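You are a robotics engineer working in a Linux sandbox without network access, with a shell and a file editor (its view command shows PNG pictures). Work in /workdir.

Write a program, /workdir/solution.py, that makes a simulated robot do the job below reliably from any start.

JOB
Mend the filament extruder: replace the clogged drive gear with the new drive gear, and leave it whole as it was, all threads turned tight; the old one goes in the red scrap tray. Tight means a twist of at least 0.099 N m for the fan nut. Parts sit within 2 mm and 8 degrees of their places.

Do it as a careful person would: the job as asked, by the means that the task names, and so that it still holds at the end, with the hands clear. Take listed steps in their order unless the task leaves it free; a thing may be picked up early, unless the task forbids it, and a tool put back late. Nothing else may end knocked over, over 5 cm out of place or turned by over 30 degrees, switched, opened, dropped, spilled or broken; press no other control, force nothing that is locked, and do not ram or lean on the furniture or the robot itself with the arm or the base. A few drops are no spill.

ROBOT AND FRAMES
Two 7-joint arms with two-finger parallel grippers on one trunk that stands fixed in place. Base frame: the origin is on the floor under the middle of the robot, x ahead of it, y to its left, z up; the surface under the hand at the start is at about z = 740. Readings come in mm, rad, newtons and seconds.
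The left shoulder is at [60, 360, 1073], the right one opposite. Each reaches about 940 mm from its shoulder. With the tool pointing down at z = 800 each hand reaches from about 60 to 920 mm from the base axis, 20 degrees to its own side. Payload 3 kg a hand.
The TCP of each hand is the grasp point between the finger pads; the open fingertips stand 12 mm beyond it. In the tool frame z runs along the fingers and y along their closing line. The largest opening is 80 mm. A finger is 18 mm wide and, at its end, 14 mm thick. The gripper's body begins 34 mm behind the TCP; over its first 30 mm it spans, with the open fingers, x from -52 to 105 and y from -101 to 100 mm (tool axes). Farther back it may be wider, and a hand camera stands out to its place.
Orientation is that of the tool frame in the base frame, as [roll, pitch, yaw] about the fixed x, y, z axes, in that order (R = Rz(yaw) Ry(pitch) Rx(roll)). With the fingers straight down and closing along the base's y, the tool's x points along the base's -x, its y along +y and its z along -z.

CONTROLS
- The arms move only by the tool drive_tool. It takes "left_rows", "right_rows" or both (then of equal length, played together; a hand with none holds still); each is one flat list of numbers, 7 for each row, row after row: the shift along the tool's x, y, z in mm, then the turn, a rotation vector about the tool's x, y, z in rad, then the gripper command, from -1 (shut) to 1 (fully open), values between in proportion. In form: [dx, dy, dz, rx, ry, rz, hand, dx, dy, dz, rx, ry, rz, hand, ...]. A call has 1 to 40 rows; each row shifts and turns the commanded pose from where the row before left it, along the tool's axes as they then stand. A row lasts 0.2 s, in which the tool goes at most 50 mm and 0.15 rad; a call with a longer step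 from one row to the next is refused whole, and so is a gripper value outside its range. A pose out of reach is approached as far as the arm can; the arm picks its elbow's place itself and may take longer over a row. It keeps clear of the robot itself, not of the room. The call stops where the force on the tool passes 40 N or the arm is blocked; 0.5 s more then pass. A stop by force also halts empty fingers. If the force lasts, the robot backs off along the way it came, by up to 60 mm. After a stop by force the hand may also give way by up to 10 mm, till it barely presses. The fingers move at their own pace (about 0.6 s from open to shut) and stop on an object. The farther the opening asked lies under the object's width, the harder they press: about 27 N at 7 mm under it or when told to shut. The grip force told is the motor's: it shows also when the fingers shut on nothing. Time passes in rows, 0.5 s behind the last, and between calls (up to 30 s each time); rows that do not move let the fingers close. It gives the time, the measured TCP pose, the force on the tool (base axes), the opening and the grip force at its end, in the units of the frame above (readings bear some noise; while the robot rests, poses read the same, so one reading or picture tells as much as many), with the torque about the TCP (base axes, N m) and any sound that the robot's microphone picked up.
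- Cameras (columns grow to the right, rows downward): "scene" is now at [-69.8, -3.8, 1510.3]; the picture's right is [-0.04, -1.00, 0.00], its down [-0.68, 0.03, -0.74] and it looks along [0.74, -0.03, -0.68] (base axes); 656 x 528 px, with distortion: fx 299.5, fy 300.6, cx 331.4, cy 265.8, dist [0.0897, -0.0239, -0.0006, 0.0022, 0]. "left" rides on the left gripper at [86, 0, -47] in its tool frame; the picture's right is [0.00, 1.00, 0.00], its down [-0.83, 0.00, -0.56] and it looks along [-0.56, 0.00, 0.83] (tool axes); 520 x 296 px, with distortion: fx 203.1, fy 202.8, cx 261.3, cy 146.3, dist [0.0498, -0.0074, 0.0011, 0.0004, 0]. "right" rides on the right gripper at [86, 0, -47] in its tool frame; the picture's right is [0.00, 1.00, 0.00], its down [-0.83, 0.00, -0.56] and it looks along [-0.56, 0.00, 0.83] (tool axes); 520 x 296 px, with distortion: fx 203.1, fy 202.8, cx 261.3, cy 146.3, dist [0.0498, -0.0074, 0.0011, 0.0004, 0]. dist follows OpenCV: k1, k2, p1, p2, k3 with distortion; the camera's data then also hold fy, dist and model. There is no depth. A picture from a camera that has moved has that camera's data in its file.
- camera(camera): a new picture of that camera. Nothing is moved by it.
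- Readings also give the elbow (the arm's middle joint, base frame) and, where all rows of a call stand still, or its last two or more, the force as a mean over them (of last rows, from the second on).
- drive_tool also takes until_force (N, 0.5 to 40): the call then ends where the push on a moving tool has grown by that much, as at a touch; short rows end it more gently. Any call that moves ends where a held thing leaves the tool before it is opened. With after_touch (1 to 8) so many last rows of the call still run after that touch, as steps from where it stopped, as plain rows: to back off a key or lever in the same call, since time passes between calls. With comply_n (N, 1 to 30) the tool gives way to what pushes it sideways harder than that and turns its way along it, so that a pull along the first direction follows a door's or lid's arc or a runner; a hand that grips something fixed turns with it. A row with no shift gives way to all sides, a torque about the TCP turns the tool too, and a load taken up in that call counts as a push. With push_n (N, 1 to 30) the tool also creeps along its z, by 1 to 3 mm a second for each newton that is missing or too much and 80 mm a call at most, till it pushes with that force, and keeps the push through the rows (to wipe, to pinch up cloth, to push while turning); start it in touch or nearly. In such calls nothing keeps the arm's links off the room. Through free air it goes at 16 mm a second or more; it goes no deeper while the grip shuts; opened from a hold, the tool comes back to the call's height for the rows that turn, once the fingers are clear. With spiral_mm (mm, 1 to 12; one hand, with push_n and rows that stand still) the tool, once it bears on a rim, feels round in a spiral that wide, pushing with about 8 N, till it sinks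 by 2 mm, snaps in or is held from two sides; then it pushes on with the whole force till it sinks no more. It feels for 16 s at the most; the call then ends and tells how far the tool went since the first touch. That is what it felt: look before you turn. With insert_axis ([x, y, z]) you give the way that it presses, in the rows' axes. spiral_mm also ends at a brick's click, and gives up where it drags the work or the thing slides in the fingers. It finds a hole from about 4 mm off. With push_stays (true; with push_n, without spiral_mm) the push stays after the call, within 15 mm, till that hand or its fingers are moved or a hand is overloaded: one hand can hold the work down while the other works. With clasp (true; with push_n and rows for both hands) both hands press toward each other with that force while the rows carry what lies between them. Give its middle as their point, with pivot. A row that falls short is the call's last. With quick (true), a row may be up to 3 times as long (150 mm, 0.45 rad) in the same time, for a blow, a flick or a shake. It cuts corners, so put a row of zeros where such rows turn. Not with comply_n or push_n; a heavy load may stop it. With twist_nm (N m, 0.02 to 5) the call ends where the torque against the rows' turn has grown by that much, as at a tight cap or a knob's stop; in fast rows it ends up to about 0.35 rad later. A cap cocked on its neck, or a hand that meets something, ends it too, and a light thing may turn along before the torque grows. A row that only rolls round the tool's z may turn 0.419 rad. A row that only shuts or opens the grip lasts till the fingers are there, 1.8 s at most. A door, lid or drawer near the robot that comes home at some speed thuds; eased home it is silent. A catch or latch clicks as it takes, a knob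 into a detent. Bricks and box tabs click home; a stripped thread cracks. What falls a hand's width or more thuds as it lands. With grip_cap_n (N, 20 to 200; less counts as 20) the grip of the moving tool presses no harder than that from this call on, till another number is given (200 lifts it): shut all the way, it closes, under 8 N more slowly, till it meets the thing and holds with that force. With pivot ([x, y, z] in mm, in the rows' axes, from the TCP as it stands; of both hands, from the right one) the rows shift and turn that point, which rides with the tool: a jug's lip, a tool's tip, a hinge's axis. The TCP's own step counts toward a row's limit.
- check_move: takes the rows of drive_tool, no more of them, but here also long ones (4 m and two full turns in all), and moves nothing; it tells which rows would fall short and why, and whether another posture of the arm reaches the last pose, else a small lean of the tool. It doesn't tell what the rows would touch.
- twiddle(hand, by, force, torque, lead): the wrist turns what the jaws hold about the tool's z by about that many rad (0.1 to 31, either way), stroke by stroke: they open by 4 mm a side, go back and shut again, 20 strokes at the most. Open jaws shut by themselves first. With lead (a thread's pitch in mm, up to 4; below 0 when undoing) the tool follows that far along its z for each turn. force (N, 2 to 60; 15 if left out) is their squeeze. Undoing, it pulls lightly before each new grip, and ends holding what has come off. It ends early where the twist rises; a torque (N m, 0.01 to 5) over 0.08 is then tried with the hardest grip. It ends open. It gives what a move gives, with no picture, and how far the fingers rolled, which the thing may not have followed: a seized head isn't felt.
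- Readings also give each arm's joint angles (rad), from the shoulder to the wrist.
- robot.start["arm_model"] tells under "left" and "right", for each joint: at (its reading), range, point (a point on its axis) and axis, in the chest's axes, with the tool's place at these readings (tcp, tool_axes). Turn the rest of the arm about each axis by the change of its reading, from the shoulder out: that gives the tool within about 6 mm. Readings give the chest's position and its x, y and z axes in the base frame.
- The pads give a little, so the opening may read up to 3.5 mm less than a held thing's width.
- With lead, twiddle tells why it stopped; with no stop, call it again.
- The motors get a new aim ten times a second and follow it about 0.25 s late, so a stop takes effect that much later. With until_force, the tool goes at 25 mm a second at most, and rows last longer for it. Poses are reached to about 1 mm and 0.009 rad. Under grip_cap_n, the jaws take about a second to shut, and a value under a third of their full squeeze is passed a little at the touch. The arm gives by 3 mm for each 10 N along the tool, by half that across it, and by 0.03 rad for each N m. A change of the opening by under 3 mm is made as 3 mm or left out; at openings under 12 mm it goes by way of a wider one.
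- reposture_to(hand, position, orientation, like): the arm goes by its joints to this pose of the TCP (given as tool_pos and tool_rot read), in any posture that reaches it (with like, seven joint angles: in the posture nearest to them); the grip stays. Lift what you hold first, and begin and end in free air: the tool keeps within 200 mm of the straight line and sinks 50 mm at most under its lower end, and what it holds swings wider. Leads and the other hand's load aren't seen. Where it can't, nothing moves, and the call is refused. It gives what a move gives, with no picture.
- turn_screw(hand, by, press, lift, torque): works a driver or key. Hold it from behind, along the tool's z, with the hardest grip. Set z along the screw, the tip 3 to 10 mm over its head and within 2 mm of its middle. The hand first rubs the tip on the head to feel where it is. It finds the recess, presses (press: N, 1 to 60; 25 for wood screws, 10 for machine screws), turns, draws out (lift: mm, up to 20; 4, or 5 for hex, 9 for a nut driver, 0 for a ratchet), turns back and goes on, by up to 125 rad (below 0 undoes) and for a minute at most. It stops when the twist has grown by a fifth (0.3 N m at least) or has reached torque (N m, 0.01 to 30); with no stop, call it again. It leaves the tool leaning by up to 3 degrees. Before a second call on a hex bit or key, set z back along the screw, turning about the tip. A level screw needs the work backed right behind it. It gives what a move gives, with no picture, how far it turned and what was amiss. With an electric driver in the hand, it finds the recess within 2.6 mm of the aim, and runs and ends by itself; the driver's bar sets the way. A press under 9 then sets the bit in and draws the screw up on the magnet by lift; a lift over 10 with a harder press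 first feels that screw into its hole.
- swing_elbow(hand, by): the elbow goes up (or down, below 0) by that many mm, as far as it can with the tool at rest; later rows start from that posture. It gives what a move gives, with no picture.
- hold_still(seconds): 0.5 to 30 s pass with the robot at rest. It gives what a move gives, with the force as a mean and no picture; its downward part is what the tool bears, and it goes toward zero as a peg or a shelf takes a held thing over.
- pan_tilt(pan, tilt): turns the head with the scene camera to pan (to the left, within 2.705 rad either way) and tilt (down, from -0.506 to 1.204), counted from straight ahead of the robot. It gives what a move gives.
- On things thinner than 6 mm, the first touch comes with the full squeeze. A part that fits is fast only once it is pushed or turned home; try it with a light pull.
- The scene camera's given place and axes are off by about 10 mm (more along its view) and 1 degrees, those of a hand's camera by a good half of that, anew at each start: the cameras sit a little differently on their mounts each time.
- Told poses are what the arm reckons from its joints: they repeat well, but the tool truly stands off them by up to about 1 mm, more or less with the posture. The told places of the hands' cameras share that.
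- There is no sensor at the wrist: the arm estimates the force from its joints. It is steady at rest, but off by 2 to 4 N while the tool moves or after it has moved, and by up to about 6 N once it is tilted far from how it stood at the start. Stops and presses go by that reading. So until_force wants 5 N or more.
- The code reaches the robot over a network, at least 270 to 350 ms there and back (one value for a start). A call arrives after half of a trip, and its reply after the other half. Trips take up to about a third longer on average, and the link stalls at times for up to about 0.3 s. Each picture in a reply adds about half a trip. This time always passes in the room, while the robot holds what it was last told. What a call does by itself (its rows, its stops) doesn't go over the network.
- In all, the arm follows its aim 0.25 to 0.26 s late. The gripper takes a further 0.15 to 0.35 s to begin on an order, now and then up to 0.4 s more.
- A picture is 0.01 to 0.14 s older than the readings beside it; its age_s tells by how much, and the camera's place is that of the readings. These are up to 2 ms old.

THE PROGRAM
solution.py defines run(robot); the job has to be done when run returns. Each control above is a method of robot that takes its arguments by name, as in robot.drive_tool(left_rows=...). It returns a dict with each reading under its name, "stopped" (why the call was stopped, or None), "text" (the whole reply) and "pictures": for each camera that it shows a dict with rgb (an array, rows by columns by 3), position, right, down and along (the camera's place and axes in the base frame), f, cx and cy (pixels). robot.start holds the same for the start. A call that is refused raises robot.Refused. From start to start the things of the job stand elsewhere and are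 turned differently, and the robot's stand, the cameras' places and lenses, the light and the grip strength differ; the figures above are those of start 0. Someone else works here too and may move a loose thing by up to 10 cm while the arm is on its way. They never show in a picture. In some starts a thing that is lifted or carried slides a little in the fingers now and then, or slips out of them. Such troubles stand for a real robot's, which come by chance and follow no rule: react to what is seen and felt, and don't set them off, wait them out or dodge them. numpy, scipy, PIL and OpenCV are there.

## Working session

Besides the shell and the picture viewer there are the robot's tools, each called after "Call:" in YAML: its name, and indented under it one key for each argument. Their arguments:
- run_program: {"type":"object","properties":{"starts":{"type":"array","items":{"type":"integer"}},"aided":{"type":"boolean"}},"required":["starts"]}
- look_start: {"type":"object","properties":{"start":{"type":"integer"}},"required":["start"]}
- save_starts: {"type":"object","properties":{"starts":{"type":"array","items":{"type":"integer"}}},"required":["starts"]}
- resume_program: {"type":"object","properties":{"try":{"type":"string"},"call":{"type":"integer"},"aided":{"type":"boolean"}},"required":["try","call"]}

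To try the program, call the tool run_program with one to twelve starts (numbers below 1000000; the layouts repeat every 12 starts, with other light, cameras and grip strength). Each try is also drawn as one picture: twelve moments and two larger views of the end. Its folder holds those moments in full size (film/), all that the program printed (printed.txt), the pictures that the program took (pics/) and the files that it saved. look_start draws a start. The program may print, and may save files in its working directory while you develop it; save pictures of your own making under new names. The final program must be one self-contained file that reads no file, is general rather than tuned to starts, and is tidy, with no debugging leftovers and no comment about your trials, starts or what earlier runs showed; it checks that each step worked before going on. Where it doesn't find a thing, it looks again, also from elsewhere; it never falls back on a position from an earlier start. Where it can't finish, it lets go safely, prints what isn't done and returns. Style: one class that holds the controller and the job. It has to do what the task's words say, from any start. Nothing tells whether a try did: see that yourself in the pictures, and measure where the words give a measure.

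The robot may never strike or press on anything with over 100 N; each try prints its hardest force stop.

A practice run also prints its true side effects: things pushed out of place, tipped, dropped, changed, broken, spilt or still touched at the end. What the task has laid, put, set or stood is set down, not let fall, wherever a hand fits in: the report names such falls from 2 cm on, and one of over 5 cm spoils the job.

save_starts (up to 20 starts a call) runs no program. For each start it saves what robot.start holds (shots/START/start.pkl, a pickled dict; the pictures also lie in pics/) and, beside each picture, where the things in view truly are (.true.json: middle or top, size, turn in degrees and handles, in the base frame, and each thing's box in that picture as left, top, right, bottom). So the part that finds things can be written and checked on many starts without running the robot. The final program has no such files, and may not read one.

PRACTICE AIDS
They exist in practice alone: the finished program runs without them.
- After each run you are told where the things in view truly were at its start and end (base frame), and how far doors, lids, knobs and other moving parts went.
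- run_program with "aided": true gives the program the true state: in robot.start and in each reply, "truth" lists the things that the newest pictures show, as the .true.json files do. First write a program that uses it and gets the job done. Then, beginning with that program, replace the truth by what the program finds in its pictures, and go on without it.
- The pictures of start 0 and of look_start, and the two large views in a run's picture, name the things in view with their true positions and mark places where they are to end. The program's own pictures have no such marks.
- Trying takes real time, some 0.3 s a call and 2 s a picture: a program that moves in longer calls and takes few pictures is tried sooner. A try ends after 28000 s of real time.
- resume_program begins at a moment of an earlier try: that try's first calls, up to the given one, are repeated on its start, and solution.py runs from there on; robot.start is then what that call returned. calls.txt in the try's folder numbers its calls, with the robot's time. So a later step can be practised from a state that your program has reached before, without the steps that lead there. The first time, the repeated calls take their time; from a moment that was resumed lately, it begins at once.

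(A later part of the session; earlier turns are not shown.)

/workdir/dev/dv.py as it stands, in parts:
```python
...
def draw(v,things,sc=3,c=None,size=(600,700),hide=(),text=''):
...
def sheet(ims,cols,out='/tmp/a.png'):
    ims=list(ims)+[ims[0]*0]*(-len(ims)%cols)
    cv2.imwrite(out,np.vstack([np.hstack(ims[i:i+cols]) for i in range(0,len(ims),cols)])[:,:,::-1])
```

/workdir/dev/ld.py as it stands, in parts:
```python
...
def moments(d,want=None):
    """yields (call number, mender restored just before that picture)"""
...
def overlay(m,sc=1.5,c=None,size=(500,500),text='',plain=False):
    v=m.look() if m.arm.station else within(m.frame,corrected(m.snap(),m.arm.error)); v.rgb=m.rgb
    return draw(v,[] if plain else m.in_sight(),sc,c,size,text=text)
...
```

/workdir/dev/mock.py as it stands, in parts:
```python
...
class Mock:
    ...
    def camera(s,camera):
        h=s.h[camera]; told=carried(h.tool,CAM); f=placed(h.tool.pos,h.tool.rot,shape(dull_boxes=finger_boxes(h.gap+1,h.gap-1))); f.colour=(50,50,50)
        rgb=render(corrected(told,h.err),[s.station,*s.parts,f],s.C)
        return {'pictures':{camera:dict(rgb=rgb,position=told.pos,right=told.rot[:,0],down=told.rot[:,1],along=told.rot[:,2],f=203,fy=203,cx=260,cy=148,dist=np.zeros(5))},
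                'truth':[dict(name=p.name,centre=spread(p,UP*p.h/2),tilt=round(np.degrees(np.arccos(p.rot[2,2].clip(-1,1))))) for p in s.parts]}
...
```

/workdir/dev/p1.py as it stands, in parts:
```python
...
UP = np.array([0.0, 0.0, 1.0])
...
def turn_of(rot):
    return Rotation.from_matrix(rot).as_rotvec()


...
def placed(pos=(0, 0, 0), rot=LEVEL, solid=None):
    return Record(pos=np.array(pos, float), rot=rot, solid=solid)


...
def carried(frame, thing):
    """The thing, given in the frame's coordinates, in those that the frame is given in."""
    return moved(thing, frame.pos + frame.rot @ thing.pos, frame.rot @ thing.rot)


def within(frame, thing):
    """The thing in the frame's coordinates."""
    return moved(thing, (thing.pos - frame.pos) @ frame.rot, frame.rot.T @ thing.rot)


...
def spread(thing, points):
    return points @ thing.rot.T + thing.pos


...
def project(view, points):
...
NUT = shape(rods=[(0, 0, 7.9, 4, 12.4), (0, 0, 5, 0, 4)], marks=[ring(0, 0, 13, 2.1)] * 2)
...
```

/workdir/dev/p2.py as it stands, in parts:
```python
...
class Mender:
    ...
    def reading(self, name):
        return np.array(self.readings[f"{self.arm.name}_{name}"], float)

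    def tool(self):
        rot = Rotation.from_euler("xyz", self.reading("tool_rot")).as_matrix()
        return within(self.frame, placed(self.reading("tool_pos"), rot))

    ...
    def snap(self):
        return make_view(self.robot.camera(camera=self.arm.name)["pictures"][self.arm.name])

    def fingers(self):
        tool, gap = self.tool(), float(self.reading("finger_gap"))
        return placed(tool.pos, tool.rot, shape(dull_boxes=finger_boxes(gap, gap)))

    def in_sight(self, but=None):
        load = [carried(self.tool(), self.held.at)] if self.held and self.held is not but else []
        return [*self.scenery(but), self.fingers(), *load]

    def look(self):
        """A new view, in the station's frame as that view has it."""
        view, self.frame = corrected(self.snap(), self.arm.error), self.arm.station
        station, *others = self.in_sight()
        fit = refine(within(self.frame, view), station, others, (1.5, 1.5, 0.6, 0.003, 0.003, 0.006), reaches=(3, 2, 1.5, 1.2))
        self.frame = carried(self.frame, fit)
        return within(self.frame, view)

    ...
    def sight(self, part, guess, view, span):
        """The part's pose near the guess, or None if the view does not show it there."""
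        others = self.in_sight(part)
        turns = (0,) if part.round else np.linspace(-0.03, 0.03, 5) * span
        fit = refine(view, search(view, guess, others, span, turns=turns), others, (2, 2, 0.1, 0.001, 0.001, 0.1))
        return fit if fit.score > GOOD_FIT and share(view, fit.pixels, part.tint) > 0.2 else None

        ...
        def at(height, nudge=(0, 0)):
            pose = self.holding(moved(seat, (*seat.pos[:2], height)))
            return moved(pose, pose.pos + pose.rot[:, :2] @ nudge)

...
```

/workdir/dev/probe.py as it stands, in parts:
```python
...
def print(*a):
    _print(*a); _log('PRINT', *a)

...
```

```bash
cd /workdir/dev; cat probe.py; cat ld.py; cat dv.py; ls ../runs; ls ../runs/014_start13 | head -30; ls ../runs/014_start13/pics | wc -l
```

```text
# ======== development probe (not part of the final program) ========
import pickle as _pk, traceback as _tb, time as _tm, os as _os
np.set_printoptions(precision=2, suppress=True, linewidth=200)
_LOG = open('log.txt', 'w')
_print = print
def _log(*a):
    _LOG.write(' '.join(str(x) for x in a) + '\n'); _LOG.flush()
def print(*a):
    _print(*a); _log('PRINT', *a)

class _Proxy:
    def __init__(s, robot):
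        s._r = robot; s.start = robot.start; s.Refused = robot.Refused; s.n = 0; s.truth = robot.start.get('truth') or []; s.t = 0
        s.f = open('replies.pkl', 'wb'); _pk.dump(('start', {}, robot.start), s.f)
    def __getattr__(s, name):
        def call(**kw):
            s.n += 1
            try: r = getattr(s._r, name)(**kw)
            except s.Refused as e:
                _log(s.n, 'REFUSED', name, e); raise
            _pk.dump((name, kw, r), s.f); s.f.flush()
            if name == 'camera': s.truth = r.get('truth') or []
            elif 'time' in r:
                h = kw.get('hand') or ('left' if 'left_rows' in kw else 'right'); s.t = r['time']
                fr = [f.name for f in _tb.extract_stack()[:-1] if f.name not in ('call', 'play', 'follow', 'run', 'persist', '<module>', 'w')][-3:]
                extra = [l for l in r['text'].split('\n') if not l.startswith(('time', 'left_', 'right_', 'chest', 'head', 'left joints', 'right joints', 'stops so'))]
                _log(' ', s.n, 't%.0f' % r['time'], '.'.join(fr), h[0], r[h + '_tool_pos'], 'F', r[h + '_contact_force'], 'g', r[h + '_finger_gap'], r[h + '_grip_force'], 'q7', r[h + '_joint angles'][6], ('>> ' + ' | '.join(extra)) if extra else '')
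            return r
        return call

_NAMES = {'fan nut': 'nut', 'fan guard': 'guard', 'fan': 'cooling', 'spacer': 'spacer', 'heat sink': 'sink', 'clogged gear': 'clog', 'new gear': 'new', 'scrap tray': 'scrap tray'}
_last = {}
_refine = refine
def refine(view, thing, *a, **k):
    f = _refine(view, thing, *a, **k); _last.setdefault('fits', []).append(f); return f

def _state(m):
    strip = lambda t: t and Record(pos=t.pos, rot=t.rot)
    return dict(frame=strip(m.frame), arm=m.arms.index(m.arm), worker=m.arms.index(m.worker), held=[i for i, p in enumerate(m.parts) if p is m.held],
                arms=[dict(opening=a.opening, error=a.error, station=strip(a.station)) for a in m.arms],
                parts=[{**{k: v for k, v in vars(p).items() if k in ('seated', 'last')}, 'at': strip(p.at)} for p in m.parts])
def _restore(m, s):
    m.frame = placed(s['frame'].pos, s['frame'].rot); m.arm = m.arms[s['arm']]; m.worker = m.arms[s['worker']]; m.held = m.parts[s['held'][0]] if s['held'] else None
    for a, d in zip(m.arms, s['arms']): vars(a).update(d); a.station = d['station'] and placed(d['station'].pos, d['station'].rot)
    for p, d in zip(m.parts, s['parts']): vars(p).update(d); p.at = d['at'] and placed(d['at'].pos, d['at'].rot, p.solid)

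class _Dev(Mender):
    def true(s, part, pos):
        T = [t for t in s.robot.truth if _NAMES[part.name] in t['name'] and 'centre' in t]
        if not T: return ''
        t = min(T, key=lambda t: norm(np.subtract(t['centre'], pos)))
        return 'TRUE d %s yaw %s tilt %s z %s' % ((np.subtract(t['centre'], pos)).round(1), t.get('yaw'), t.get('tilt'), t.get('foot_top_z'))
    def centre(s, part, f): return carried(s.frame, placed(spread(f, UP * part.height / 2))).pos
    def show(s, tag, part, f, view):
        _log('    %s %s' % (tag, part.name), 'pos', f.pos, 'rot', turn_of(f.rot), 'score %.2f' % f.score, 'n', len(f.pixels), 'tint %.2f' % (share(view, f.pixels, part.tint) if len(f.pixels) else 0), s.true(part, s.centre(part, f)))
    def snap(s):
        _pk.dump((s.robot.n + 1, _state(s)), s.sf); s.sf.flush()
        return super().snap()
    def look(s):
        _last['fits'] = []; v = super().look(); f = _last['fits'][0]; s.view = v
        _log('   ', s.robot.n, 'look', f.pos, turn_of(f.rot) * 1e3, 'score %.2f' % f.score, 'n', len(f.pixels)); return v
    def sight(s, part, guess, view, *a, **k):
        _last['fits'] = []; r = super().sight(part, guess, view, *a, **k); s.show('sight' if r else 'NOSIGHT', part, _last['fits'][-1], view); return r
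    def on_seat(s, part, view):
        r = super().on_seat(part, view); s.show('seat' if r else 'NOSEAT', part, _last['fits'][-1], view); return r
    def recognise(s, part, view, spot):
        _last['fits'] = []; t = _tm.time(); r = super().recognise(part, view, spot)
        for f in sorted(_last['fits'], key=lambda f: -f.score)[:3]: s.show('recog' if r else 'NORECOG', part, f, view)
        return r
    def check_hold(s):
        part = s.held; before = part.at; r = super().check_hold(); tool = s.tool()
        for tag, f in zip(('firm', 'slid'), _last['fits'][1:]):
            w = within(tool, f); _log('    hold' if r else '    SLID', tag, part.name, 'd', w.pos - before.pos, 'turn', turn_of(w.rot @ before.rot.T), 'score %.2f' % f.score, 'n', len(f.pixels), s.true(part, s.centre(part, f)))
        return r
    def calibrate(s):
        _last['fits'] = []; super().calibrate(); _log('CAL', s.arm.name, s.arm.error[:3], s.arm.error[3:] * 1e3, s.frame.pos, turn_of(s.frame.rot) * 1e3, np.array([f.score for f in _last['fits']]))
    def persist(s, step, part):
        _log('STEP', step.__name__, part.name, 'call', s.robot.n, 't', s.robot.t, 'cpu %.0f' % _tm.process_time())
        _pk.dump(_state(s), open('state_%d.pkl' % s.robot.n, 'wb'))
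        return super().persist(step, part)

def run(robot):
    m = _Dev(_Proxy(robot)); m.sf = open('states.pkl', 'wb')
    try: (_experiment(m) if '_experiment' in globals() else m.run())
    except Exception: _log(_tb.format_exc()); raise
    _log('END', m.robot.n, m.robot.t)
"""Offline access to a run: views with the program's state at that time."""
import sys,pickle,os; sys.path.insert(0,'/workdir/dev')
from dv import draw,sheet
G={}; exec(compile(open('/workdir/dev/p1.py').read()+open('/workdir/dev/p2.py').read(),'prog','exec'),G); globals().update({k:v for k,v in G.items() if not k.startswith('__')})
_s=open('/workdir/dev/probe.py').read(); exec(_s[_s.index('def _restore'):_s.index('class _Dev')],G)
def records(f):
    with open(f,'rb') as h:
        while True:
            try: yield pickle.load(h)
            except (EOFError,pickle.UnpicklingError): return
def moments(d,want=None):
    """yields (call number, mender restored just before that picture)"""
    S=dict(records(d+'/states.pkl')); last=None
    for n,(name,kw,r) in enumerate(records(d+'/replies.pkl')):
        if name=='start': start=r
        if name!='camera': last=r
        elif n in S and (want is None or n in want):
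            m=Mender(Record(start=start,camera=lambda camera,r=r:r)); G['_restore'](m,S[n]); m.readings=last; m.truth=r.get('truth'); m.rgb=r['pictures'][m.arm.name]['rgb']
            yield n,m
def overlay(m,sc=1.5,c=None,size=(500,500),text='',plain=False):
    v=m.look() if m.arm.station else within(m.frame,corrected(m.snap(),m.arm.error)); v.rgb=m.rgb
    return draw(v,[] if plain else m.in_sight(),sc,c,size,text=text)
if __name__=='__main__':
    d=sys.argv[1]; want=[int(x) for x in sys.argv[2].split(',')]; sc=float(sys.argv[3]) if len(sys.argv)>3 else 1.5
    if os.path.exists('/tmp/a.png'): os.remove('/tmp/a.png')
    sheet([overlay(m,sc,text=str(n),plain=len(sys.argv)>4) for n,m in moments(d,want)],max(1,min(len(want),int(3.2/sc))))
import sys,pickle; sys.path.insert(0,'/workdir/dev')
from p1 import *
np.set_printoptions(precision=2,suppress=True,linewidth=170)
def load(f,hand=None):
    d=pickle.load(open(f,'rb')); L=d['last']; h=hand or d.get('cam','left')
    v=make_view(d['pic']); v.rgb=d['pic']['rgb']; v.truth=d.get('truth'); g=L[h+'_finger_gap']
    v.tool=placed(L[h+'_tool_pos'],Rotation.from_euler('xyz',L[h+'_tool_rot']).as_matrix(),shape(dull_boxes=finger_boxes(g,g)))
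    return v
def draw(v,things,sc=3,c=None,size=(600,700),hide=(),text=''):
    rgb=getattr(v,'rgb',None)
    if rgb is None: rgb=v.image.clip(0,255).astype(np.uint8)
    if c is None: M=np.array([[sc,0,0],[0,sc,0.]]); size=(int(rgb.shape[1]*sc),int(rgb.shape[0]*sc))
    else:
        c=project(v,np.array(c,float)); M=np.array([[sc,0,size[0]/2-sc*c[0]],[0,sc,size[1]/2-sc*c[1]]])
    im=cv2.warpAffine(rgb,M,size,flags=cv2.INTER_CUBIC)
    for k,t in enumerate(things):
        for q in seen_edges(v,t,[*things[:k],*things[k+1:],*hide])[1]: cv2.circle(im,tuple(np.round((q*sc+M[:,2])*16).astype(int)),10,(0,255,0) if k%2 else (255,255,0),-1,cv2.LINE_AA,4)
    cv2.putText(im,text,(4,14),0,0.5,(0,0,0),3); cv2.putText(im,text,(4,14),0,0.5,(255,255,255),1)
    return im
def sheet(ims,cols,out='/tmp/a.png'):
    ims=list(ims)+[ims[0]*0]*(-len(ims)%cols)
    cv2.imwrite(out,np.vstack([np.hstack(ims[i:i+cols]) for i in range(0,len(ims),cols)])[:,:,::-1])
002_start0
003_start0
004_start0
004_start1
004_start2
004_start7
005_start1
005_start7
006_start1
006_start7
007_start7
008_start7
009_start7
010_start7
011_start7
012_start7
013_start7
014_start12
014_start13
014_start14
014_start19
calls.txt
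film
film.png
log.txt
pics
printed.txt
replies.pkl
solution.py
state_11.pkl
state_135.pkl
state_148.pkl
state_161.pkl
state_17.pkl
state_174.pkl
state_187.pkl
state_200.pkl
state_21.pkl
state_233.pkl
state_251.pkl
state_268.pkl
state_285.pkl
state_302.pkl
state_319.pkl
state_343.pkl
state_422.pkl
state_78.pkl
states.pkl
200
```

```bash
cd /workdir/runs; grep -hE "^(.*)(hold|SLID)" 014_start13/log.txt 014_start12/log.txt 014_start14/log.txt 014_start19/log.txt | cut -c1-200 | head -70
```

```text
    hold firm fan nut d [ 0.21 -0.06  0.37] turn [-0. -0. -0.] score 0.46 n 58 TRUE d [ 0.7 -0.3  0.5] yaw -142.0 tilt 1 z [758.0, 772.0]
    hold slid fan nut d [-1.04 -0.05  0.64] turn [-0.   -0.06 -0.  ] score 0.47 n 57 TRUE d [0.7 0.6 0.8] yaw -142.0 tilt 1 z [758.0, 772.0]
    hold firm fan nut d [ 0.28 -0.19  0.56] turn [-0. -0.  0.] score 0.44 n 61 TRUE d [0.2 0.6 0.8] yaw -86.0 tilt 0 z [757.0, 770.0]
    hold slid fan nut d [ 0.29 -0.18  0.7 ] turn [-0.    0.01  0.  ] score 0.47 n 58 TRUE d [0.2 0.7 0.9] yaw -86.0 tilt 0 z [757.0, 770.0]
    hold firm fan guard d [-0.15 -0.36 -0.73] turn [ 0. -0. -0.] score 0.64 n 314 TRUE d [ 0.6 -0.2 -0.3] yaw -90.0 tilt 0 z [759.0, 764.0]
    hold slid fan guard d [ 0.01 -0.36 -0.84] turn [ 0. -0. -0.] score 0.64 n 314 TRUE d [ 0.6 -0.4 -0.4] yaw -90.0 tilt 0 z [759.0, 764.0]
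    hold firm fan d [-0.25 -0.23 -0.27] turn [ 0.  0. -0.] score 0.50 n 253 TRUE d [ 0.2 -0.9  0.2] yaw -90.0 tilt 0 z [760.0, 770.0]
    hold slid fan d [-5.    0.01 -5.93] turn [ 0.    0.41 -0.  ] score 0.54 n 251 TRUE d [-0.   5.9 -5. ] yaw -90.0 tilt 0 z [760.0, 770.0]
    hold firm spacer d [-0.12 -0.12 -0.21] turn [-0.  0.  0.] score 0.40 n 30 TRUE d [ 0.5 -0.6 -0.2] yaw -91.0 tilt 0 z [758.0, 769.0]
    hold slid spacer d [ 2.48 -0.07 -1.81] turn [-0. -0. -0.] score 0.42 n 30 TRUE d [ 0.5 -3.2 -1.8] yaw -91.0 tilt 0 z [758.0, 769.0]
    hold firm spacer d [-0.16 -0.04 -0.28] turn [-0.  0.  0.] score 0.44 n 30 TRUE d [ 0.2 -0.6 -0.3] yaw -90.0 tilt 1 z [758.0, 768.0]
    hold slid spacer d [ 1.37 -0.   -1.3 ] turn [-0. -0. -0.] score 0.43 n 30 TRUE d [ 0.2 -2.2 -1.4] yaw -90.0 tilt 1 z [758.0, 768.0]
    hold firm heat sink d [-0.34 -0.28 -0.4 ] turn [-0.  0. -0.] score 0.54 n 166 TRUE d [ 0.6 -0.6  0.2] yaw -90.0 tilt 1 z [758.0, 769.0]
    hold slid heat sink d [-0.44 -0.26 -0.36] turn [-0.  0. -0.] score 0.54 n 166 TRUE d [ 0.6 -0.4  0.2] yaw -90.0 tilt 1 z [758.0, 769.0]
    hold firm clogged gear d [0.2  0.14 0.31] turn [ 0. -0. -0.] score 0.45 n 57 TRUE d [ 0.6  0.  -0.3] yaw -113.0 tilt 1 z [758.0, 779.0]
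    hold slid clogged gear d [ 5.81  0.25 -2.35] turn [ 0.    0.48 -0.  ] score 0.53 n 55 TRUE d [ 0.8 -0.8 -1.7] yaw -113.0 tilt 1 z [758.0, 779.0]
    hold firm clogged gear d [-0.11 -0.24 -0.11] turn [-0.  0.  0.] score 0.36 n 55 TRUE d [-0.9  0.8  0.5] yaw -91.0 tilt 2 z [762.0, 783.0]
    hold slid clogged gear d [-5.65  0.04  0.05] turn [ 0.    0.39 -0.  ] score 0.43 n 50 TRUE d [-7.9  7.2  1.5] yaw -91.0 tilt 2 z [762.0, 783.0]
    hold firm new gear d [ 0.02 -0.18  0.04] turn [-0. -0. -0.] score 0.36 n 32 TRUE d [-0.3 -0.6  0.4] yaw 156.0 tilt 2 z [813.0, 835.0]
    hold slid new gear d [-4.77 -0.01  3.62] turn [-0.    0.29  0.  ] score 0.44 n 28 TRUE d [-5.9  4.8  4.4] yaw 156.0 tilt 2 z [813.0, 835.0]
    hold firm heat sink d [-0.21 -0.36 -0.1 ] turn [ 0.  0. -0.] score 0.46 n 163 TRUE d [ 0.  -0.6  0.3] yaw -90.0 tilt 0 z [859.0, 870.0]
    hold slid heat sink d [-0.26 -0.34  0.01] turn [-0.    0.01 -0.  ] score 0.47 n 163 TRUE d [-0.  -0.5  0.4] yaw -90.0 tilt 0 z [859.0, 870.0]
    hold firm spacer d [-0.2  -0.11 -0.39] turn [-0.  0.  0.] score 0.43 n 30 TRUE d [0.1 0.5 1. ] yaw -91.0 tilt 0 z [860.0, 870.0]
    hold slid spacer d [ 2.68 -0.09 -2.41] turn [-0. -0. -0.] score 0.45 n 30 TRUE d [ 0.1 -2.4 -1.1] yaw -91.0 tilt 0 z [860.0, 870.0]
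    hold firm spacer d [-0.21 -0.05 -0.38] turn [-0.  0.  0.] score 0.28 n 30 TRUE d [ 0.1 -0.8 -0.5] yaw -91.0 tilt 0 z [859.0, 869.0]
    hold slid spacer d [-5.4   0.   -0.05] turn [ 0.    0.46 -0.  ] score 0.40 n 30 TRUE d [0.  6.6 0.3] yaw -91.0 tilt 0 z [859.0, 869.0]
    hold firm fan d [-0.03 -0.33  0.14] turn [-0.  0. -0.] score 0.52 n 252 TRUE d [-0.1  0.1  1. ] yaw -90.0 tilt 1 z [860.0, 871.0]
    hold slid fan d [-5.1   0.03 -5.13] turn [ 0.    0.41 -0.  ] score 0.62 n 249 TRUE d [-0.5  7.2 -3.9] yaw -90.0 tilt 1 z [860.0, 871.0]
    hold firm fan guard d [ 0.36 -0.31  0.06] turn [ 0. -0. -0.] score 0.64 n 315 TRUE d [ 0.5 -0.4 -0.2] yaw -90.0 tilt 0 z [860.0, 865.0]
    hold slid fan guard d [ 0.5  -0.31 -0.03] turn [ 0. -0. -0.] score 0.64 n 315 TRUE d [ 0.5 -0.5 -0.3] yaw -90.0 tilt 0 z [860.0, 865.0]
    SLID firm fan nut d [-0.01 -0.1  -0.04] turn [-0. -0.  0.] score 0.16 n 58 TRUE d [-0.7 -1.1  0.9] yaw 73.0 tilt 0 z [860.0, 873.0]
    SLID slid fan nut d [-3.65  0.33  0.78] turn [ 0. -0. -0.] score 0.48 n 61 TRUE d [-1.5 -4.6  1.7] yaw 73.0 tilt 0 z [860.0, 873.0]
    SLID firm fan nut d [0.09 0.09 0.11] turn [ 0. -0. -0.] score 0.23 n 61 TRUE d [-0.7  4.2  2.1] yaw -86.0 tilt 1 z [760.0, 774.0]
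    SLID slid fan nut d [ 5.56 -0.32 -1.75] turn [-0.    0.01  0.  ] score 0.47 n 58 TRUE d [-0.3 -1.2  0.2] yaw -86.0 tilt 1 z [760.0, 774.0]
    hold firm fan nut d [-0.15 -0.03 -0.29] turn [0. 0. 0.] score 0.31 n 58 TRUE d [ 0.2 -0.1  0.6] yaw 73.0 tilt 1 z [859.0, 872.0]
    hold slid fan nut d [-6.    0.04 -1.5 ] turn [ 0.    0.43 -0.  ] score 0.46 n 65 TRUE d [-2.7 -8.  -0. ] yaw 73.0 tilt 1 z [859.0, 872.0]
    SLID firm fan nut d [-0.06 -0.02 -0.14] turn [-0.  0.  0.] score 0.23 n 58 TRUE d [-0.1  0.5  0.3] yaw 19.0 tilt 1 z [859.0, 872.0]
    SLID slid fan nut d [-2.81  0.34  0.18] turn [ 0.   -0.02  0.  ] score 0.53 n 61 TRUE d [-0.6 -2.1  0.6] yaw 19.0 tilt 1 z [859.0, 872.0]
    hold firm fan nut d [0.16 0.   0.32] turn [-0. -0. -0.] score 0.29 n 61 TRUE d [-0.7  1.5  1.2] yaw -143.0 tilt 1 z [759.0, 772.0]
    hold slid fan nut d [ 3.87 -0.15 -1.08] turn [-0.   -0.02 -0.  ] score 0.48 n 61 TRUE d [-0.5 -2.2 -0.3] yaw -143.0 tilt 1 z [759.0, 772.0]
    SLID firm fan nut d [ 0.09 -0.01  0.19] turn [-0. -0. -0.] score 0.19 n 58 TRUE d [0.9 1.4 0.6] yaw 18.0 tilt 0 z [859.0, 873.0]
    SLID slid fan nut d [-3.23  0.25  0.3 ] turn [ 0.   -0.01  0.  ] score 0.57 n 61 TRUE d [ 0.1 -1.7  0.8] yaw 18.0 tilt 0 z [859.0, 873.0]
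    hold firm fan nut d [0.15 0.07 0.33] turn [0. 0. 0.] score 0.27 n 61 TRUE d [-0.2  1.8  1.2] yaw -142.0 tilt 1 z [758.0, 771.0]
    hold slid fan nut d [ 3.32 -0.15 -0.88] turn [-0.   -0.07 -0.  ] score 0.47 n 56 TRUE d [-0.  -1.8 -0. ] yaw -142.0 tilt 1 z [758.0, 771.0]
    hold firm fan nut d [-0.21  0.35 -0.3 ] turn [0. 0. 0.] score 0.57 n 61 TRUE d [ 0.7 -0.  -0.4] yaw 18.0 tilt 0 z [858.0, 872.0]
    hold slid fan nut d [-2.36  0.29  0.72] turn [ 0.   -0.01  0.  ] score 0.58 n 61 TRUE d [ 0.  -2.   0.6] yaw 18.0 tilt 0 z [858.0, 872.0]
    hold firm fan nut d [-0.08  0.45 -0.18] turn [ 0. -0.  0.] score 0.47 n 59 TRUE d [0.  1.6 1.2] yaw -177.0 tilt 1 z [758.0, 771.0]
    hold slid fan nut d [ 4.3   0.36 -3.16] turn [0. 0. 0.] score 0.49 n 59 TRUE d [ 0.1 -2.8 -1.8] yaw -177.0 tilt 1 z [758.0, 771.0]
    hold firm fan nut d [-0.03  0.47 -0.07] turn [0. 0. 0.] score 0.44 n 59 TRUE d [0.9 0.5 0.5] yaw -148.0 tilt 1 z [757.0, 770.0]
    hold slid fan nut d [ 1.88  0.51 -1.38] turn [ 0.  0. -0.] score 0.46 n 59 TRUE d [ 0.9 -1.3 -0.8] yaw -148.0 tilt 1 z [757.0, 770.0]
    hold firm fan guard d [ 0.08  0.3  -0.06] turn [ 0. -0. -0.] score 0.66 n 315 TRUE d [ 0.  1. -0.] yaw -90.0 tilt 0 z [759.0, 764.0]
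    hold slid fan guard d [ 0.11  0.29 -0.1 ] turn [ 0. -0. -0.] score 0.66 n 315 TRUE d [ 0.   0.9 -0.1] yaw -90.0 tilt 0 z [759.0, 764.0]
    hold firm fan d [-0.13  0.79 -0.13] turn [ 0. -0. -0.] score 0.52 n 250 TRUE d [-0.7  1.1  0.6] yaw -90.0 tilt 0 z [759.0, 769.0]
    hold slid fan d [-0.2  0.8 -0.1] turn [ 0. -0. -0.] score 0.53 n 249 TRUE d [-0.8  1.2  0.6] yaw -90.0 tilt 0 z [759.0, 769.0]
    hold firm spacer d [-0.09  0.18 -0.12] turn [0. 0. 0.] score 0.40 n 30 TRUE d [ 0.6  0.2 -0.5] yaw -90.0 tilt 0 z [756.0, 766.0]
    hold slid spacer d [ 0.43  0.14 -0.53] turn [ 0.    0.01 -0.  ] score 0.39 n 30 TRUE d [ 0.7 -0.3 -0.9] yaw -90.0 tilt 0 z [756.0, 766.0]
    hold firm spacer d [0.09 0.15 0.12] turn [ 0. -0. -0.] score 0.41 n 30 TRUE d [0.6 0.6 0.1] yaw -90.0 tilt 0 z [758.0, 768.0]
    hold slid spacer d [-5.61 -0.   -3.91] turn [-0.    0.53  0.  ] score 0.69 n 31 TRUE d [ 0.8  8.8 -3.2] yaw -90.0 tilt 0 z [758.0, 768.0]
    hold firm heat sink d [-0.2   0.86 -0.1 ] turn [ 0.  0. -0.] score 0.55 n 166 TRUE d [-0.3  1.3  0.3] yaw -90.0 tilt 1 z [758.0, 770.0]
    hold slid heat sink d [ 0.5   0.71 -0.6 ] turn [ 0.    0.01 -0.  ] score 0.53 n 166 TRUE d [-0.1  0.7 -0.2] yaw -90.0 tilt 1 z [758.0, 770.0]
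    hold firm clogged gear d [-0.    0.32  0.01] turn [ 0. -0.  0.] score 0.34 n 56 TRUE d [1.  1.2 0.7] yaw -113.0 tilt 0 z [758.0, 779.0]
    hold slid clogged gear d [ 5.47  0.12 -2.99] turn [ 0.    0.49 -0.  ] score 0.45 n 53 TRUE d [ 1.4  0.8 -1.1] yaw -113.0 tilt 0 z [758.0, 779.0]
    hold firm clogged gear d [-0.1  -0.03 -0.11] turn [-0.  0.  0.] score 0.42 n 56 TRUE d [0.2 1.5 0.1] yaw -113.0 tilt 7 z [762.0, 785.0]
    hold slid clogged gear d [ 2.13  0.02 -5.24] turn [-0.    0.45  0.  ] score 0.50 n 49 TRUE d [-1.5  0.7 -4.2] yaw -113.0 tilt 7 z [762.0, 785.0]
    hold firm new gear d [0.04 0.01 0.04] turn [-0. -0.  0.] score 0.26 n 30 TRUE d [-0.8  1.  -0.1] yaw -72.0 tilt 3 z [814.0, 836.0]
    hold slid new gear d [-4.14  0.13  0.71] turn [ 0.   -0.23  0.  ] score 0.28 n 29 TRUE d [-2.1  2.2  0.9] yaw -72.0 tilt 3 z [814.0, 836.0]
    hold firm new gear d [0.07 0.12 0.08] turn [ 0. -0. -0.] score 0.30 n 20 TRUE d [-0.1  1.  -0.1] yaw -72.0 tilt 2 z [814.0, 835.0]
    hold slid new gear d [-1.26 -0.   -4.16] turn [-0.   -0.39 -0.  ] score 0.27 n 18 TRUE d [ 1.8 -0.8 -3.6] yaw -72.0 tilt 2 z [814.0, 835.0]
    hold firm new gear d [0.03 0.15 0.03] turn [ 0. -0. -0.] score 0.29 n 20 TRUE d [0.7 1.1 0.1] yaw -70.0 tilt 1 z [813.0, 834.0]
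    hold slid new gear d [-0.56  0.03 -4.13] turn [-0.   -0.38 -0.  ] score 0.26 n 19 TRUE d [ 3.1 -1.1 -3.3] yaw -70.0 tilt 1 z [813.0, 834.0]
```

```bash
cd /workdir/dev; grep -n -B2 "SLID firm\|hold firm fan nut" ../runs/014_start13/log.txt | grep look | cut -c1-100
cat > /tmp/h.py <<'E'
import sys; sys.path.insert(0,'/workdir/dev')
from ld import *
ims=[];pl=[]
for n,m in moments('/workdir/runs/014_start13'):
    if m.held and m.held.solid is NUT:
        c=carried(m.tool(),m.held.at).pos+UP*6
        ims.append(overlay(m,6,c,(360,360),text=str(n))); pl.append(overlay(m,6,c,(360,360),text=str(n),plain=True))
k=[0,1,2,4]
if os.path.exists('/tmp/a.png'): os.remove('/tmp/a.png')
sheet([pl[i] for i in k]+[ims[i] for i in k],4)
E
python /tmp/h.py
```

```text
82-    74 look [ 0.77  0.02 -0.1 ] [-1.13 -3.59  1.29] score 0.66 n 250
143-    131 look [0.51 1.3  0.01] [-0.8  -0.36  0.23] score 0.55 n 58
441-    353 look [-0.12  1.52  0.19] [ 1.1   0.2  -0.05] score 0.50 n 876
445-    355 look [-0.05  0.48 -0.32] [-1.41 -2.34  2.52] score 0.60 n 120
466-    370 look [-0.37  1.13  0.2 ] [ 0.81 -0.06  0.06] score 0.50 n 856
534-    432 look [-1.09  1.89  0.07] [ 0.63 -0.53 -0.5 ] score 0.50 n 672
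538-    434 look [-0.37  0.62 -0.27] [-1.9  -1.53  1.82] score 0.63 n 115
559-    449 look [-0.9   1.84  0.04] [ 0.64 -0.5  -0.23] score 0.52 n 687
563-    451 look [-0.67  0.57 -0.21] [-1.62 -1.58  1.32] score 0.63 n 110
584-    466 look [-0.98  1.74 -0.04] [ 0.46 -0.78 -0.21] score 0.51 n 665
```

View /tmp/a.png

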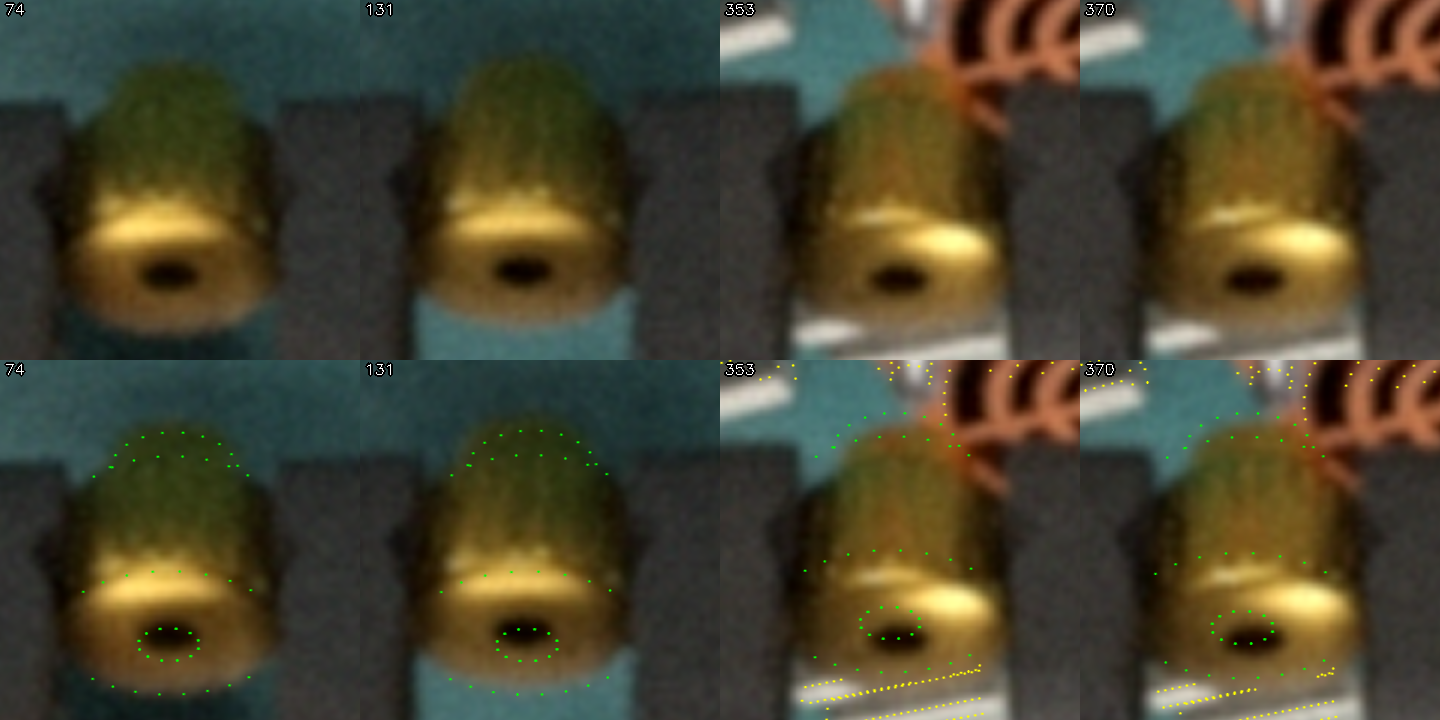

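```bash
cd /workdir/runs; sed -n 425,446p 014_start13/log.txt | cut -c1-220; echo; sed -n 68,90p 014_start13/log.txt | cut -c1-220; grep CAL 014_start1*/log.txt | cut -c1-220
```

```text
  341 t622 put_on.let_go.set_fingers l [764.2, 31.8, 855.4] F [-0.5, -0.1, 2.7] g 51.7 0.0 q7 -0.93 
  342 t623 _run_code.put_on.go l [764.1, 31.3, 885.1] F [0.0, 0.0, 0.6] g 51.7 0.0 q7 -0.935 
    343 look [-0.45  1.23 -0.24] [ 1.13 -0.41 -0.92] score 0.58 n 550
    seat fan guard pos [-0.11  0.3  94.14] rot [-0.  0.  0.] score 0.72 n 306 tint 0.99 TRUE d [ 0.2 -1.3 -0.4] yaw -90.0 tilt 0 z [842.0, 847.0]
STEP put_on fan nut call 343 t 623.4 cpu 17
  344 t627 pick.approach.travel l [684.2, 122.5, 792.2] F [-1.6, 0.1, 1.1] g 24.9 0.0 q7 -0.859 
    345 look [ 0.05  2.06 -0.01] [-0.93 -0.31 -1.1 ] score 0.53 n 126
    sight fan nut pos [-79.69  90.58  -0.  ] rot [-0. -0.  0.] score 0.54 n 81 tint 0.95 TRUE d [ 0.6 -1.2 -0.1] yaw -86.0 tilt 0 z [748.0, 761.0]
  346 t629 pick.approach.go l [684.6, 123.3, 775.9] F [-1.4, -0.4, 1.5] g 24.9 0.1 q7 -0.848 
  347 t630 pick.approach.go l [683.8, 123.7, 762.8] F [-0.4, 1.1, 1.7] g 24.9 0.1 q7 -0.85 
    348 look [ 0.11 -0.05 -0.3 ] [-1.34 -1.07 -0.15] score 0.65 n 37
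    sight fan nut pos [-79.62  90.91   0.  ] rot [ 0. -0.  0.] score 0.49 n 85 tint 1.00 TRUE d [0.6 0.6 0.3] yaw -86.0 tilt 0 z [748.0, 761.0]
  349 t632 pick.grasp.set_fingers l [683.8, 123.9, 762.8] F [-0.5, 1.1, 1.9] g 15.0 33.6 q7 -0.85 
  350 t634 fetch.pick.go l [683.9, 123.0, 774.2] F [0.0, 0.4, -2.7] g 15.0 34.3 q7 -0.853 
  351 t640 put_on.slide_on.travel l [779.9, 13.7, 876.5] F [0.0, 1.3, 0.6] g 15.0 33.7 q7 1.691 
  352 t641 put_on.slide_on.go l [779.7, 13.8, 874.2] F [0.0, 0.0, 1.5] g 15.0 33.9 q7 1.693 
    353 look [-0.12  1.52  0.19] [ 1.1   0.2  -0.05] score 0.50 n 876
    SLID firm fan nut d [-0.01 -0.1  -0.04] turn [-0. -0.  0.] score 0.16 n 58 TRUE d [-0.7 -1.1  0.9] yaw 73.0 tilt 0 z [860.0, 873.0]
    SLID slid fan nut d [-3.65  0.33  0.78] turn [ 0. -0. -0.] score 0.48 n 61 TRUE d [-1.5 -4.6  1.7] yaw 73.0 tilt 0 z [860.0, 873.0]
  354 t648 put_on.set_down.travel l [733.3, 128.7, 774.9] F [0.3, -0.5, 0.5] g 15.0 34.2 q7 -0.944 
    355 look [-0.05  0.48 -0.32] [-1.41 -2.34  2.52] score 0.60 n 120
    SLID firm fan nut d [0.09 0.09 0.11] turn [ 0. -0. -0.] score 0.23 n 61 TRUE d [-0.7  4.2  2.1] yaw -86.0 tilt 1 z [760.0, 774.0]

  60 t127 unscrew.stroke.go l [749.2, 47.3, 866.1] F [0.0, -1.0, -1.2] g 24.9 0.1 q7 -3.087 
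  61 t128 stroke.grasp.set_fingers l [748.7, 46.6, 864.8] F [-2.1, -1.6, -0.9] g 14.7 33.7 q7 -3.089 
  62 t131 unscrew.stroke.roll l [749.1, 46.6, 865.5] F [0.1, -3.3, 0.9] g 14.7 33.8 q7 1.515 
  63 t132 fetch.unscrew.go l [749.1, 46.5, 865.5] F [0.9, -2.1, -3.4] g 14.7 33.3 q7 1.513 
  64 t134 fetch.unscrew.go l [749.2, 46.4, 865.6] F [1.0, -2.0, -4.1] g 14.7 34.1 q7 1.511 
  65 t136 unscrew.stroke.set_fingers l [749.3, 46.3, 865.7] F [-0.1, -0.2, 1.3] g 24.6 0.0 q7 1.511 
  66 t139 unscrew.stroke.roll l [748.9, 47.0, 867.6] F [1.2, -0.9, 1.7] g 24.6 0.0 q7 -3.089 
  67 t140 unscrew.stroke.go l [749.1, 46.9, 865.5] F [1.5, 0.1, 1.1] g 24.6 0.1 q7 -3.087 
  68 t141 stroke.grasp.set_fingers l [749.0, 46.5, 865.9] F [-0.8, 1.2, 0.9] g 15.0 34.1 q7 -3.084 
  69 t145 unscrew.stroke.roll l [749.6, 46.8, 866.3] F [0.3, -0.8, 0.1] g 15.0 34.5 q7 1.506 
  70 t146 fetch.unscrew.go l [749.3, 46.7, 868.9] F [-0.1, -0.5, -1.6] g 15.0 34.5 q7 1.503 
  71 t148 fetch.unscrew.go l [749.0, 46.7, 874.9] F [0.3, 0.2, -0.9] g 15.0 34.2 q7 1.503 
  72 t149 fetch.unscrew.go l [749.0, 46.6, 877.3] F [0.5, -0.2, -0.5] g 15.0 34.9 q7 1.503 
  73 t155 take_off.set_down.travel l [784.3, 121.1, 773.5] F [-0.8, 0.1, 1.0] g 15.0 33.5 q7 -1.056 
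    74 look [ 0.77  0.02 -0.1 ] [-1.13 -3.59  1.29] score 0.66 n 250
    hold firm fan nut d [ 0.21 -0.06  0.37] turn [-0. -0. -0.] score 0.46 n 58 TRUE d [ 0.7 -0.3  0.5] yaw -142.0 tilt 1 z [758.0, 772.0]
    hold slid fan nut d [-1.04 -0.05  0.64] turn [-0.   -0.06 -0.  ] score 0.47 n 57 TRUE d [0.7 0.6 0.8] yaw -142.0 tilt 1 z [758.0, 772.0]
  75 t157 take_off.set_down.go l [784.9, 121.5, 763.3] F [0.0, -0.8, 1.1] g 15.0 34.2 q7 -1.058 
  76 t158 set_down.let_go.set_fingers l [784.9, 121.6, 763.4] F [0.1, 0.0, 0.6] g 25.1 0.1 q7 -1.063 
  77 t160 take_off.set_down.go l [784.7, 121.5, 793.2] F [-0.1, -0.5, -1.1] g 25.1 0.0 q7 -1.063 
    78 look [ 0.7   0.07 -0.2 ] [-1.09 -2.33 -0.11] score 0.65 n 421
    sight fan nut pos [20.26 91.29  0.  ] rot [-0. -0.  0.] score 0.51 n 81 tint 0.97 TRUE d [ 0.1 -1.4  0. ] yaw -142.0 tilt 0 z [748.0, 761.0]
STEP take_off fan nut call 78 t 160.0 cpu 6
014_start12/log.txt:CAL left [ -2.43   4.27 -12.05] [1.13 1.33 4.75] [765.39 129.47 748.  ] [-0.18 -0.59 -0.33] [0.6  0.6  0.6  0.34 0.31 0.59 0.63 0.64 0.62]
014_start12/log.txt:CAL right [-5.67  2.13 -1.86] [-1.7  -8.58  8.34] [765.42 129.58 747.99] [-0.22 -0.61 -0.3 ] [0.54 0.54 0.54 0.44 0.36 0.57]
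014_start13/log.txt:CAL left [ 3.42 -1.85  4.29] [-4.38  9.7   4.2 ] [764.46  30.95 748.  ] [ 0.21 -0.11  5.69] [0.3  0.42 0.56 0.56 0.39 0.54 0.58 0.6  0.58]
014_start13/log.txt:CAL right [-0.69  1.01  7.06] [-3.07  8.09 -6.25] [764.33  30.99 748.  ] [ 0.2  -0.12  5.49] [0.32 0.54 0.54 0.54 0.31 0.57]
014_start14/log.txt:CAL left [-1.49 -1.6  -0.4 ] [-6.63 -7.   -5.06] [714.54 -19.37 748.  ] [-0.31 -0.14 -8.62] [0.34 0.61 0.61 0.61 0.4  0.59 0.61 0.64 0.62]
014_start14/log.txt:CAL right [-2.16 -5.88 -2.11] [-0.32 -0.28  3.41] [714.25 -19.9  748.  ] [-0.24 -0.16 -8.59] [0.33 0.45 0.56 0.56 0.32 0.59]
014_start19/log.txt:CAL left [ 0.97 -3.59 -1.56] [ 5.62 -7.82 -3.81] [714.18  30.08 748.  ] [ 0.02 -0.26 -1.51] [0.38 0.59 0.59 0.59 0.5  0.58 0.6  0.64 0.59]
014_start19/log.txt:CAL right [ 3.17  4.47 11.69] [ 9.87 -2.84 -2.56] [714.66  30.11 748.  ] [ 0.03 -0.27 -1.47] [0.27 0.3  0.39 0.56 0.56 0.6 ]
```

```bash
cd /workdir/dev; cat > /tmp/h.py <<'E'
import sys; sys.path.insert(0,'/workdir/dev')
from ld import *
ims=[];pl=[]
for n,m in moments('/workdir/runs/014_start13',[348,353,365,370,427,432]):
    v=m.look(); v.rgb=m.rgb
    c=spread(m.tool(),np.array((0,0,7.)))
    th=m.in_sight()
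    if not m.held:
        p=min(m.stack[:2],key=lambda p:norm(p.at.pos-c)); p.at=m.sight(p,p.at,v,1); th=[p.at,m.fingers()]; print(n,within(m.tool(),p.at).pos, m.reading('tool_pos'))
    else: print(n,m.held.at.pos)
    ims.append(draw(v,th,5,c,(250,320),text=str(n))); pl.append(draw(v,[],5,c,(250,320),text=str(n)))
if os.path.exists('/tmp/a.png'): os.remove('/tmp/a.png')
sheet(pl+ims,len(pl))
E
python /tmp/h.py
```

```text
348 [-2.27  0.61 15.3 ] [683.8 123.7 762.8]
353 [-2.47  0.   15.3 ]
365 [ 0.25  0.42 14.4 ] [734.  119.7 762. ]
370 [ 0.07  0.   14.4 ]
427 [-0.86 -0.77 14.22] [784.3 124.1 762.2]
432 [-0.95 -0.   14.42]
```

View /tmp/a.png

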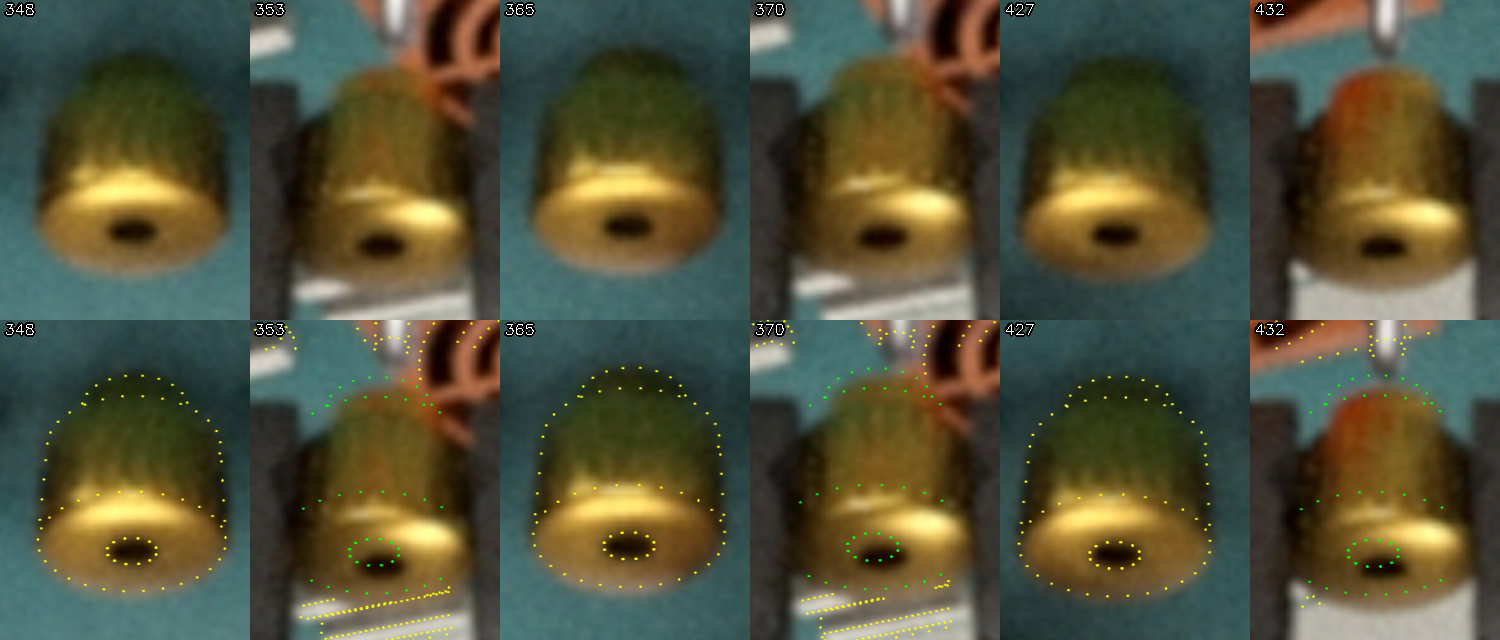

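```bash
cd /workdir/dev; cat > /tmp/h.py <<'E'
import sys; sys.path.insert(0,'/workdir/dev')
from ld import *
first=True
for n,m in moments('/workdir/runs/014_start13',[345,348,353,355,365,370,427,432,434,444,449,451,461,466]):
    tool=placed(m.reading('tool_pos'),Rotation.from_euler('xyz',m.reading('tool_rot')).as_matrix())
    t=min([t for t in m.truth if 'nut' in t['name'] and 'centre' in t],key=lambda t:norm(t['centre']-tool.pos))
    if first: print(t); first=False
    print(n,'held' if m.held else 'free',within(tool,placed(t['centre'])).pos,tool.pos,t['centre'],m.reading('finger_gap'))
E
python /tmp/h.py
```

```text
{'name': 'fan nut', 'centre': [685.0, 122.0, 754.0], 'size': [16.0, 16.0, 13.0], 'yaw': -86.0, 'tilt': 0, 'foot_top_z': [748.0, 761.0]}
345 free [-0.35  0.74 38.2 ] [684.2 122.5 792.2] [685.0, 122.0, 754.0] 24.9
348 free [-1.67  1.18  8.81] [683.8 123.7 762.8] [685.0, 122.0, 754.0] 24.9
353 held [-1.24  0.18  8.2 ] [779.7  13.8 874.2] [780.0, 15.0, 866.0] 15.0
355 held [-1.77 -0.31  7.88] [733.3 128.7 774.9] [733.0, 127.0, 767.0] 15.0
365 free [0.31 0.97 8.  ] [734.  119.7 762. ] [735.0, 120.0, 754.0] 25.1
370 held [-0.05 -0.21  7.3 ] [780.8  15.  873.3] [781.0, 15.0, 866.0] 15.0
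427 free [-1.1  -0.34  8.2 ] [784.3 124.1 762.2] [784.0, 123.0, 754.0] 25.1
432 held [-1.44  0.21  7.8 ] [747.7  46.6 872.8] [748.0, 48.0, 865.0] 15.0
434 held [-1.92 -0.32  7.57] [743.3 125.8 773.6] [743.0, 124.0, 766.0] 15.0
444 free [-0.58  0.11  8.2 ] [741.9 123.6 762.2] [742.0, 123.0, 754.0] 25.1
449 held [-1.1  -0.38  7.5 ] [749.3  48.1 873.5] [750.0, 49.0, 866.0] 15.0
451 held [-0.8   0.08  7.39] [742.9 124.7 772.4] [743.0, 124.0, 765.0] 15.0
461 free [-0.99  0.94  7.61] [742.  124.  761.6] [743.0, 123.0, 754.0] 25.1
466 held [-0.2  -0.37  7.2 ] [749.6  47.9 872.2] [750.0, 48.0, 865.0] 15.0
```

```bash
cd /workdir/dev; cat > /tmp/h.py <<'E'
import sys; sys.path.insert(0,'/workdir/dev')
from ld import *
first=True
for n,m in moments('/workdir/runs/014_start13',[74,131,345,348,353,355,365,370,427,432,434,444,449,451,461,466]):
    tool=placed(m.reading('tool_pos'),Rotation.from_euler('xyz',m.reading('tool_rot')).as_matrix())
    r=m.robot.camera(0)
    if first: print(r.keys(), r['pictures']['left'].keys()); first=False
    v=m.snap(); w=within(tool,v)
    print(n,'held' if m.held else 'free',w.pos,turn_of(w.rot)*1e3,project(v,spread(tool,np.array((0,0,7.)))),r['pictures']['left'].get('age_s'))
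E
python /tmp/h.py
```

```text
dict_keys(['stopped', 'text', 'taken', 'truth', 'pictures']) dict_keys(['position', 'right', 'down', 'along', 'f', 'cx', 'cy', 'fy', 'dist', 'model', 'age_s', 'rgb'])
74 held [ 86.59   0.03 -47.05] [-467.52 -467.25 1518.86] [261.08 236.86] 0.048
131 held [ 86.51  -0.33 -46.8 ] [-467.15 -467.62 1517.82] [261.81 237.26] 0.026
345 free [ 86.62  -0.57 -46.75] [-466.41 -466.52 1518.29] [262.35 237.81] 0.038
348 free [ 86.42  -0.27 -46.85] [-466.49 -466.52 1517.97] [261.63 237.33] 0.04
353 held [ 84.89   0.58 -47.12] [-469.21 -466.04 1518.65] [259.53 234.41] 0.04
355 held [ 86.53  -0.51 -46.82] [-468.64 -467.87 1516.74] [261.93 236.94] 0.048
365 free [ 86.77  -0.17 -47.06] [-467.21 -467.38 1518.66] [261.54 237.1 ] 0.044
370 held [ 85.37   0.59 -47.07] [-467.6  -466.3  1517.57] [259.53 235.34] 0.031
427 free [ 86.6   -0.51 -47.  ] [-467.57 -465.88 1518.59] [262.06 237.19] 0.023
432 held [ 85.23   0.58 -47.03] [-469.57 -467.57 1517.35] [259.5  234.72] 0.033
434 held [ 86.66   0.05 -46.72] [-467.56 -468.52 1519.68] [261.31 237.45] 0.041
444 free [ 86.81  -0.28 -46.77] [-467.39 -467.99 1517.72] [261.71 237.6 ] 0.044
449 held [ 85.11   0.32 -47.03] [-468.83 -467.51 1517.19] [260.11 234.69] 0.021
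451 held [ 86.67  -0.28 -46.89] [-466.71 -466.81 1517.23] [261.55 237.46] 0.022
461 free [ 86.51  -0.27 -47.08] [-465.82 -467.39 1518.5 ] [261.86 236.95] 0.045
466 held [ 85.25   0.45 -46.65] [-469.04 -468.38 1518.71] [260.12 235.52] 0.022
```

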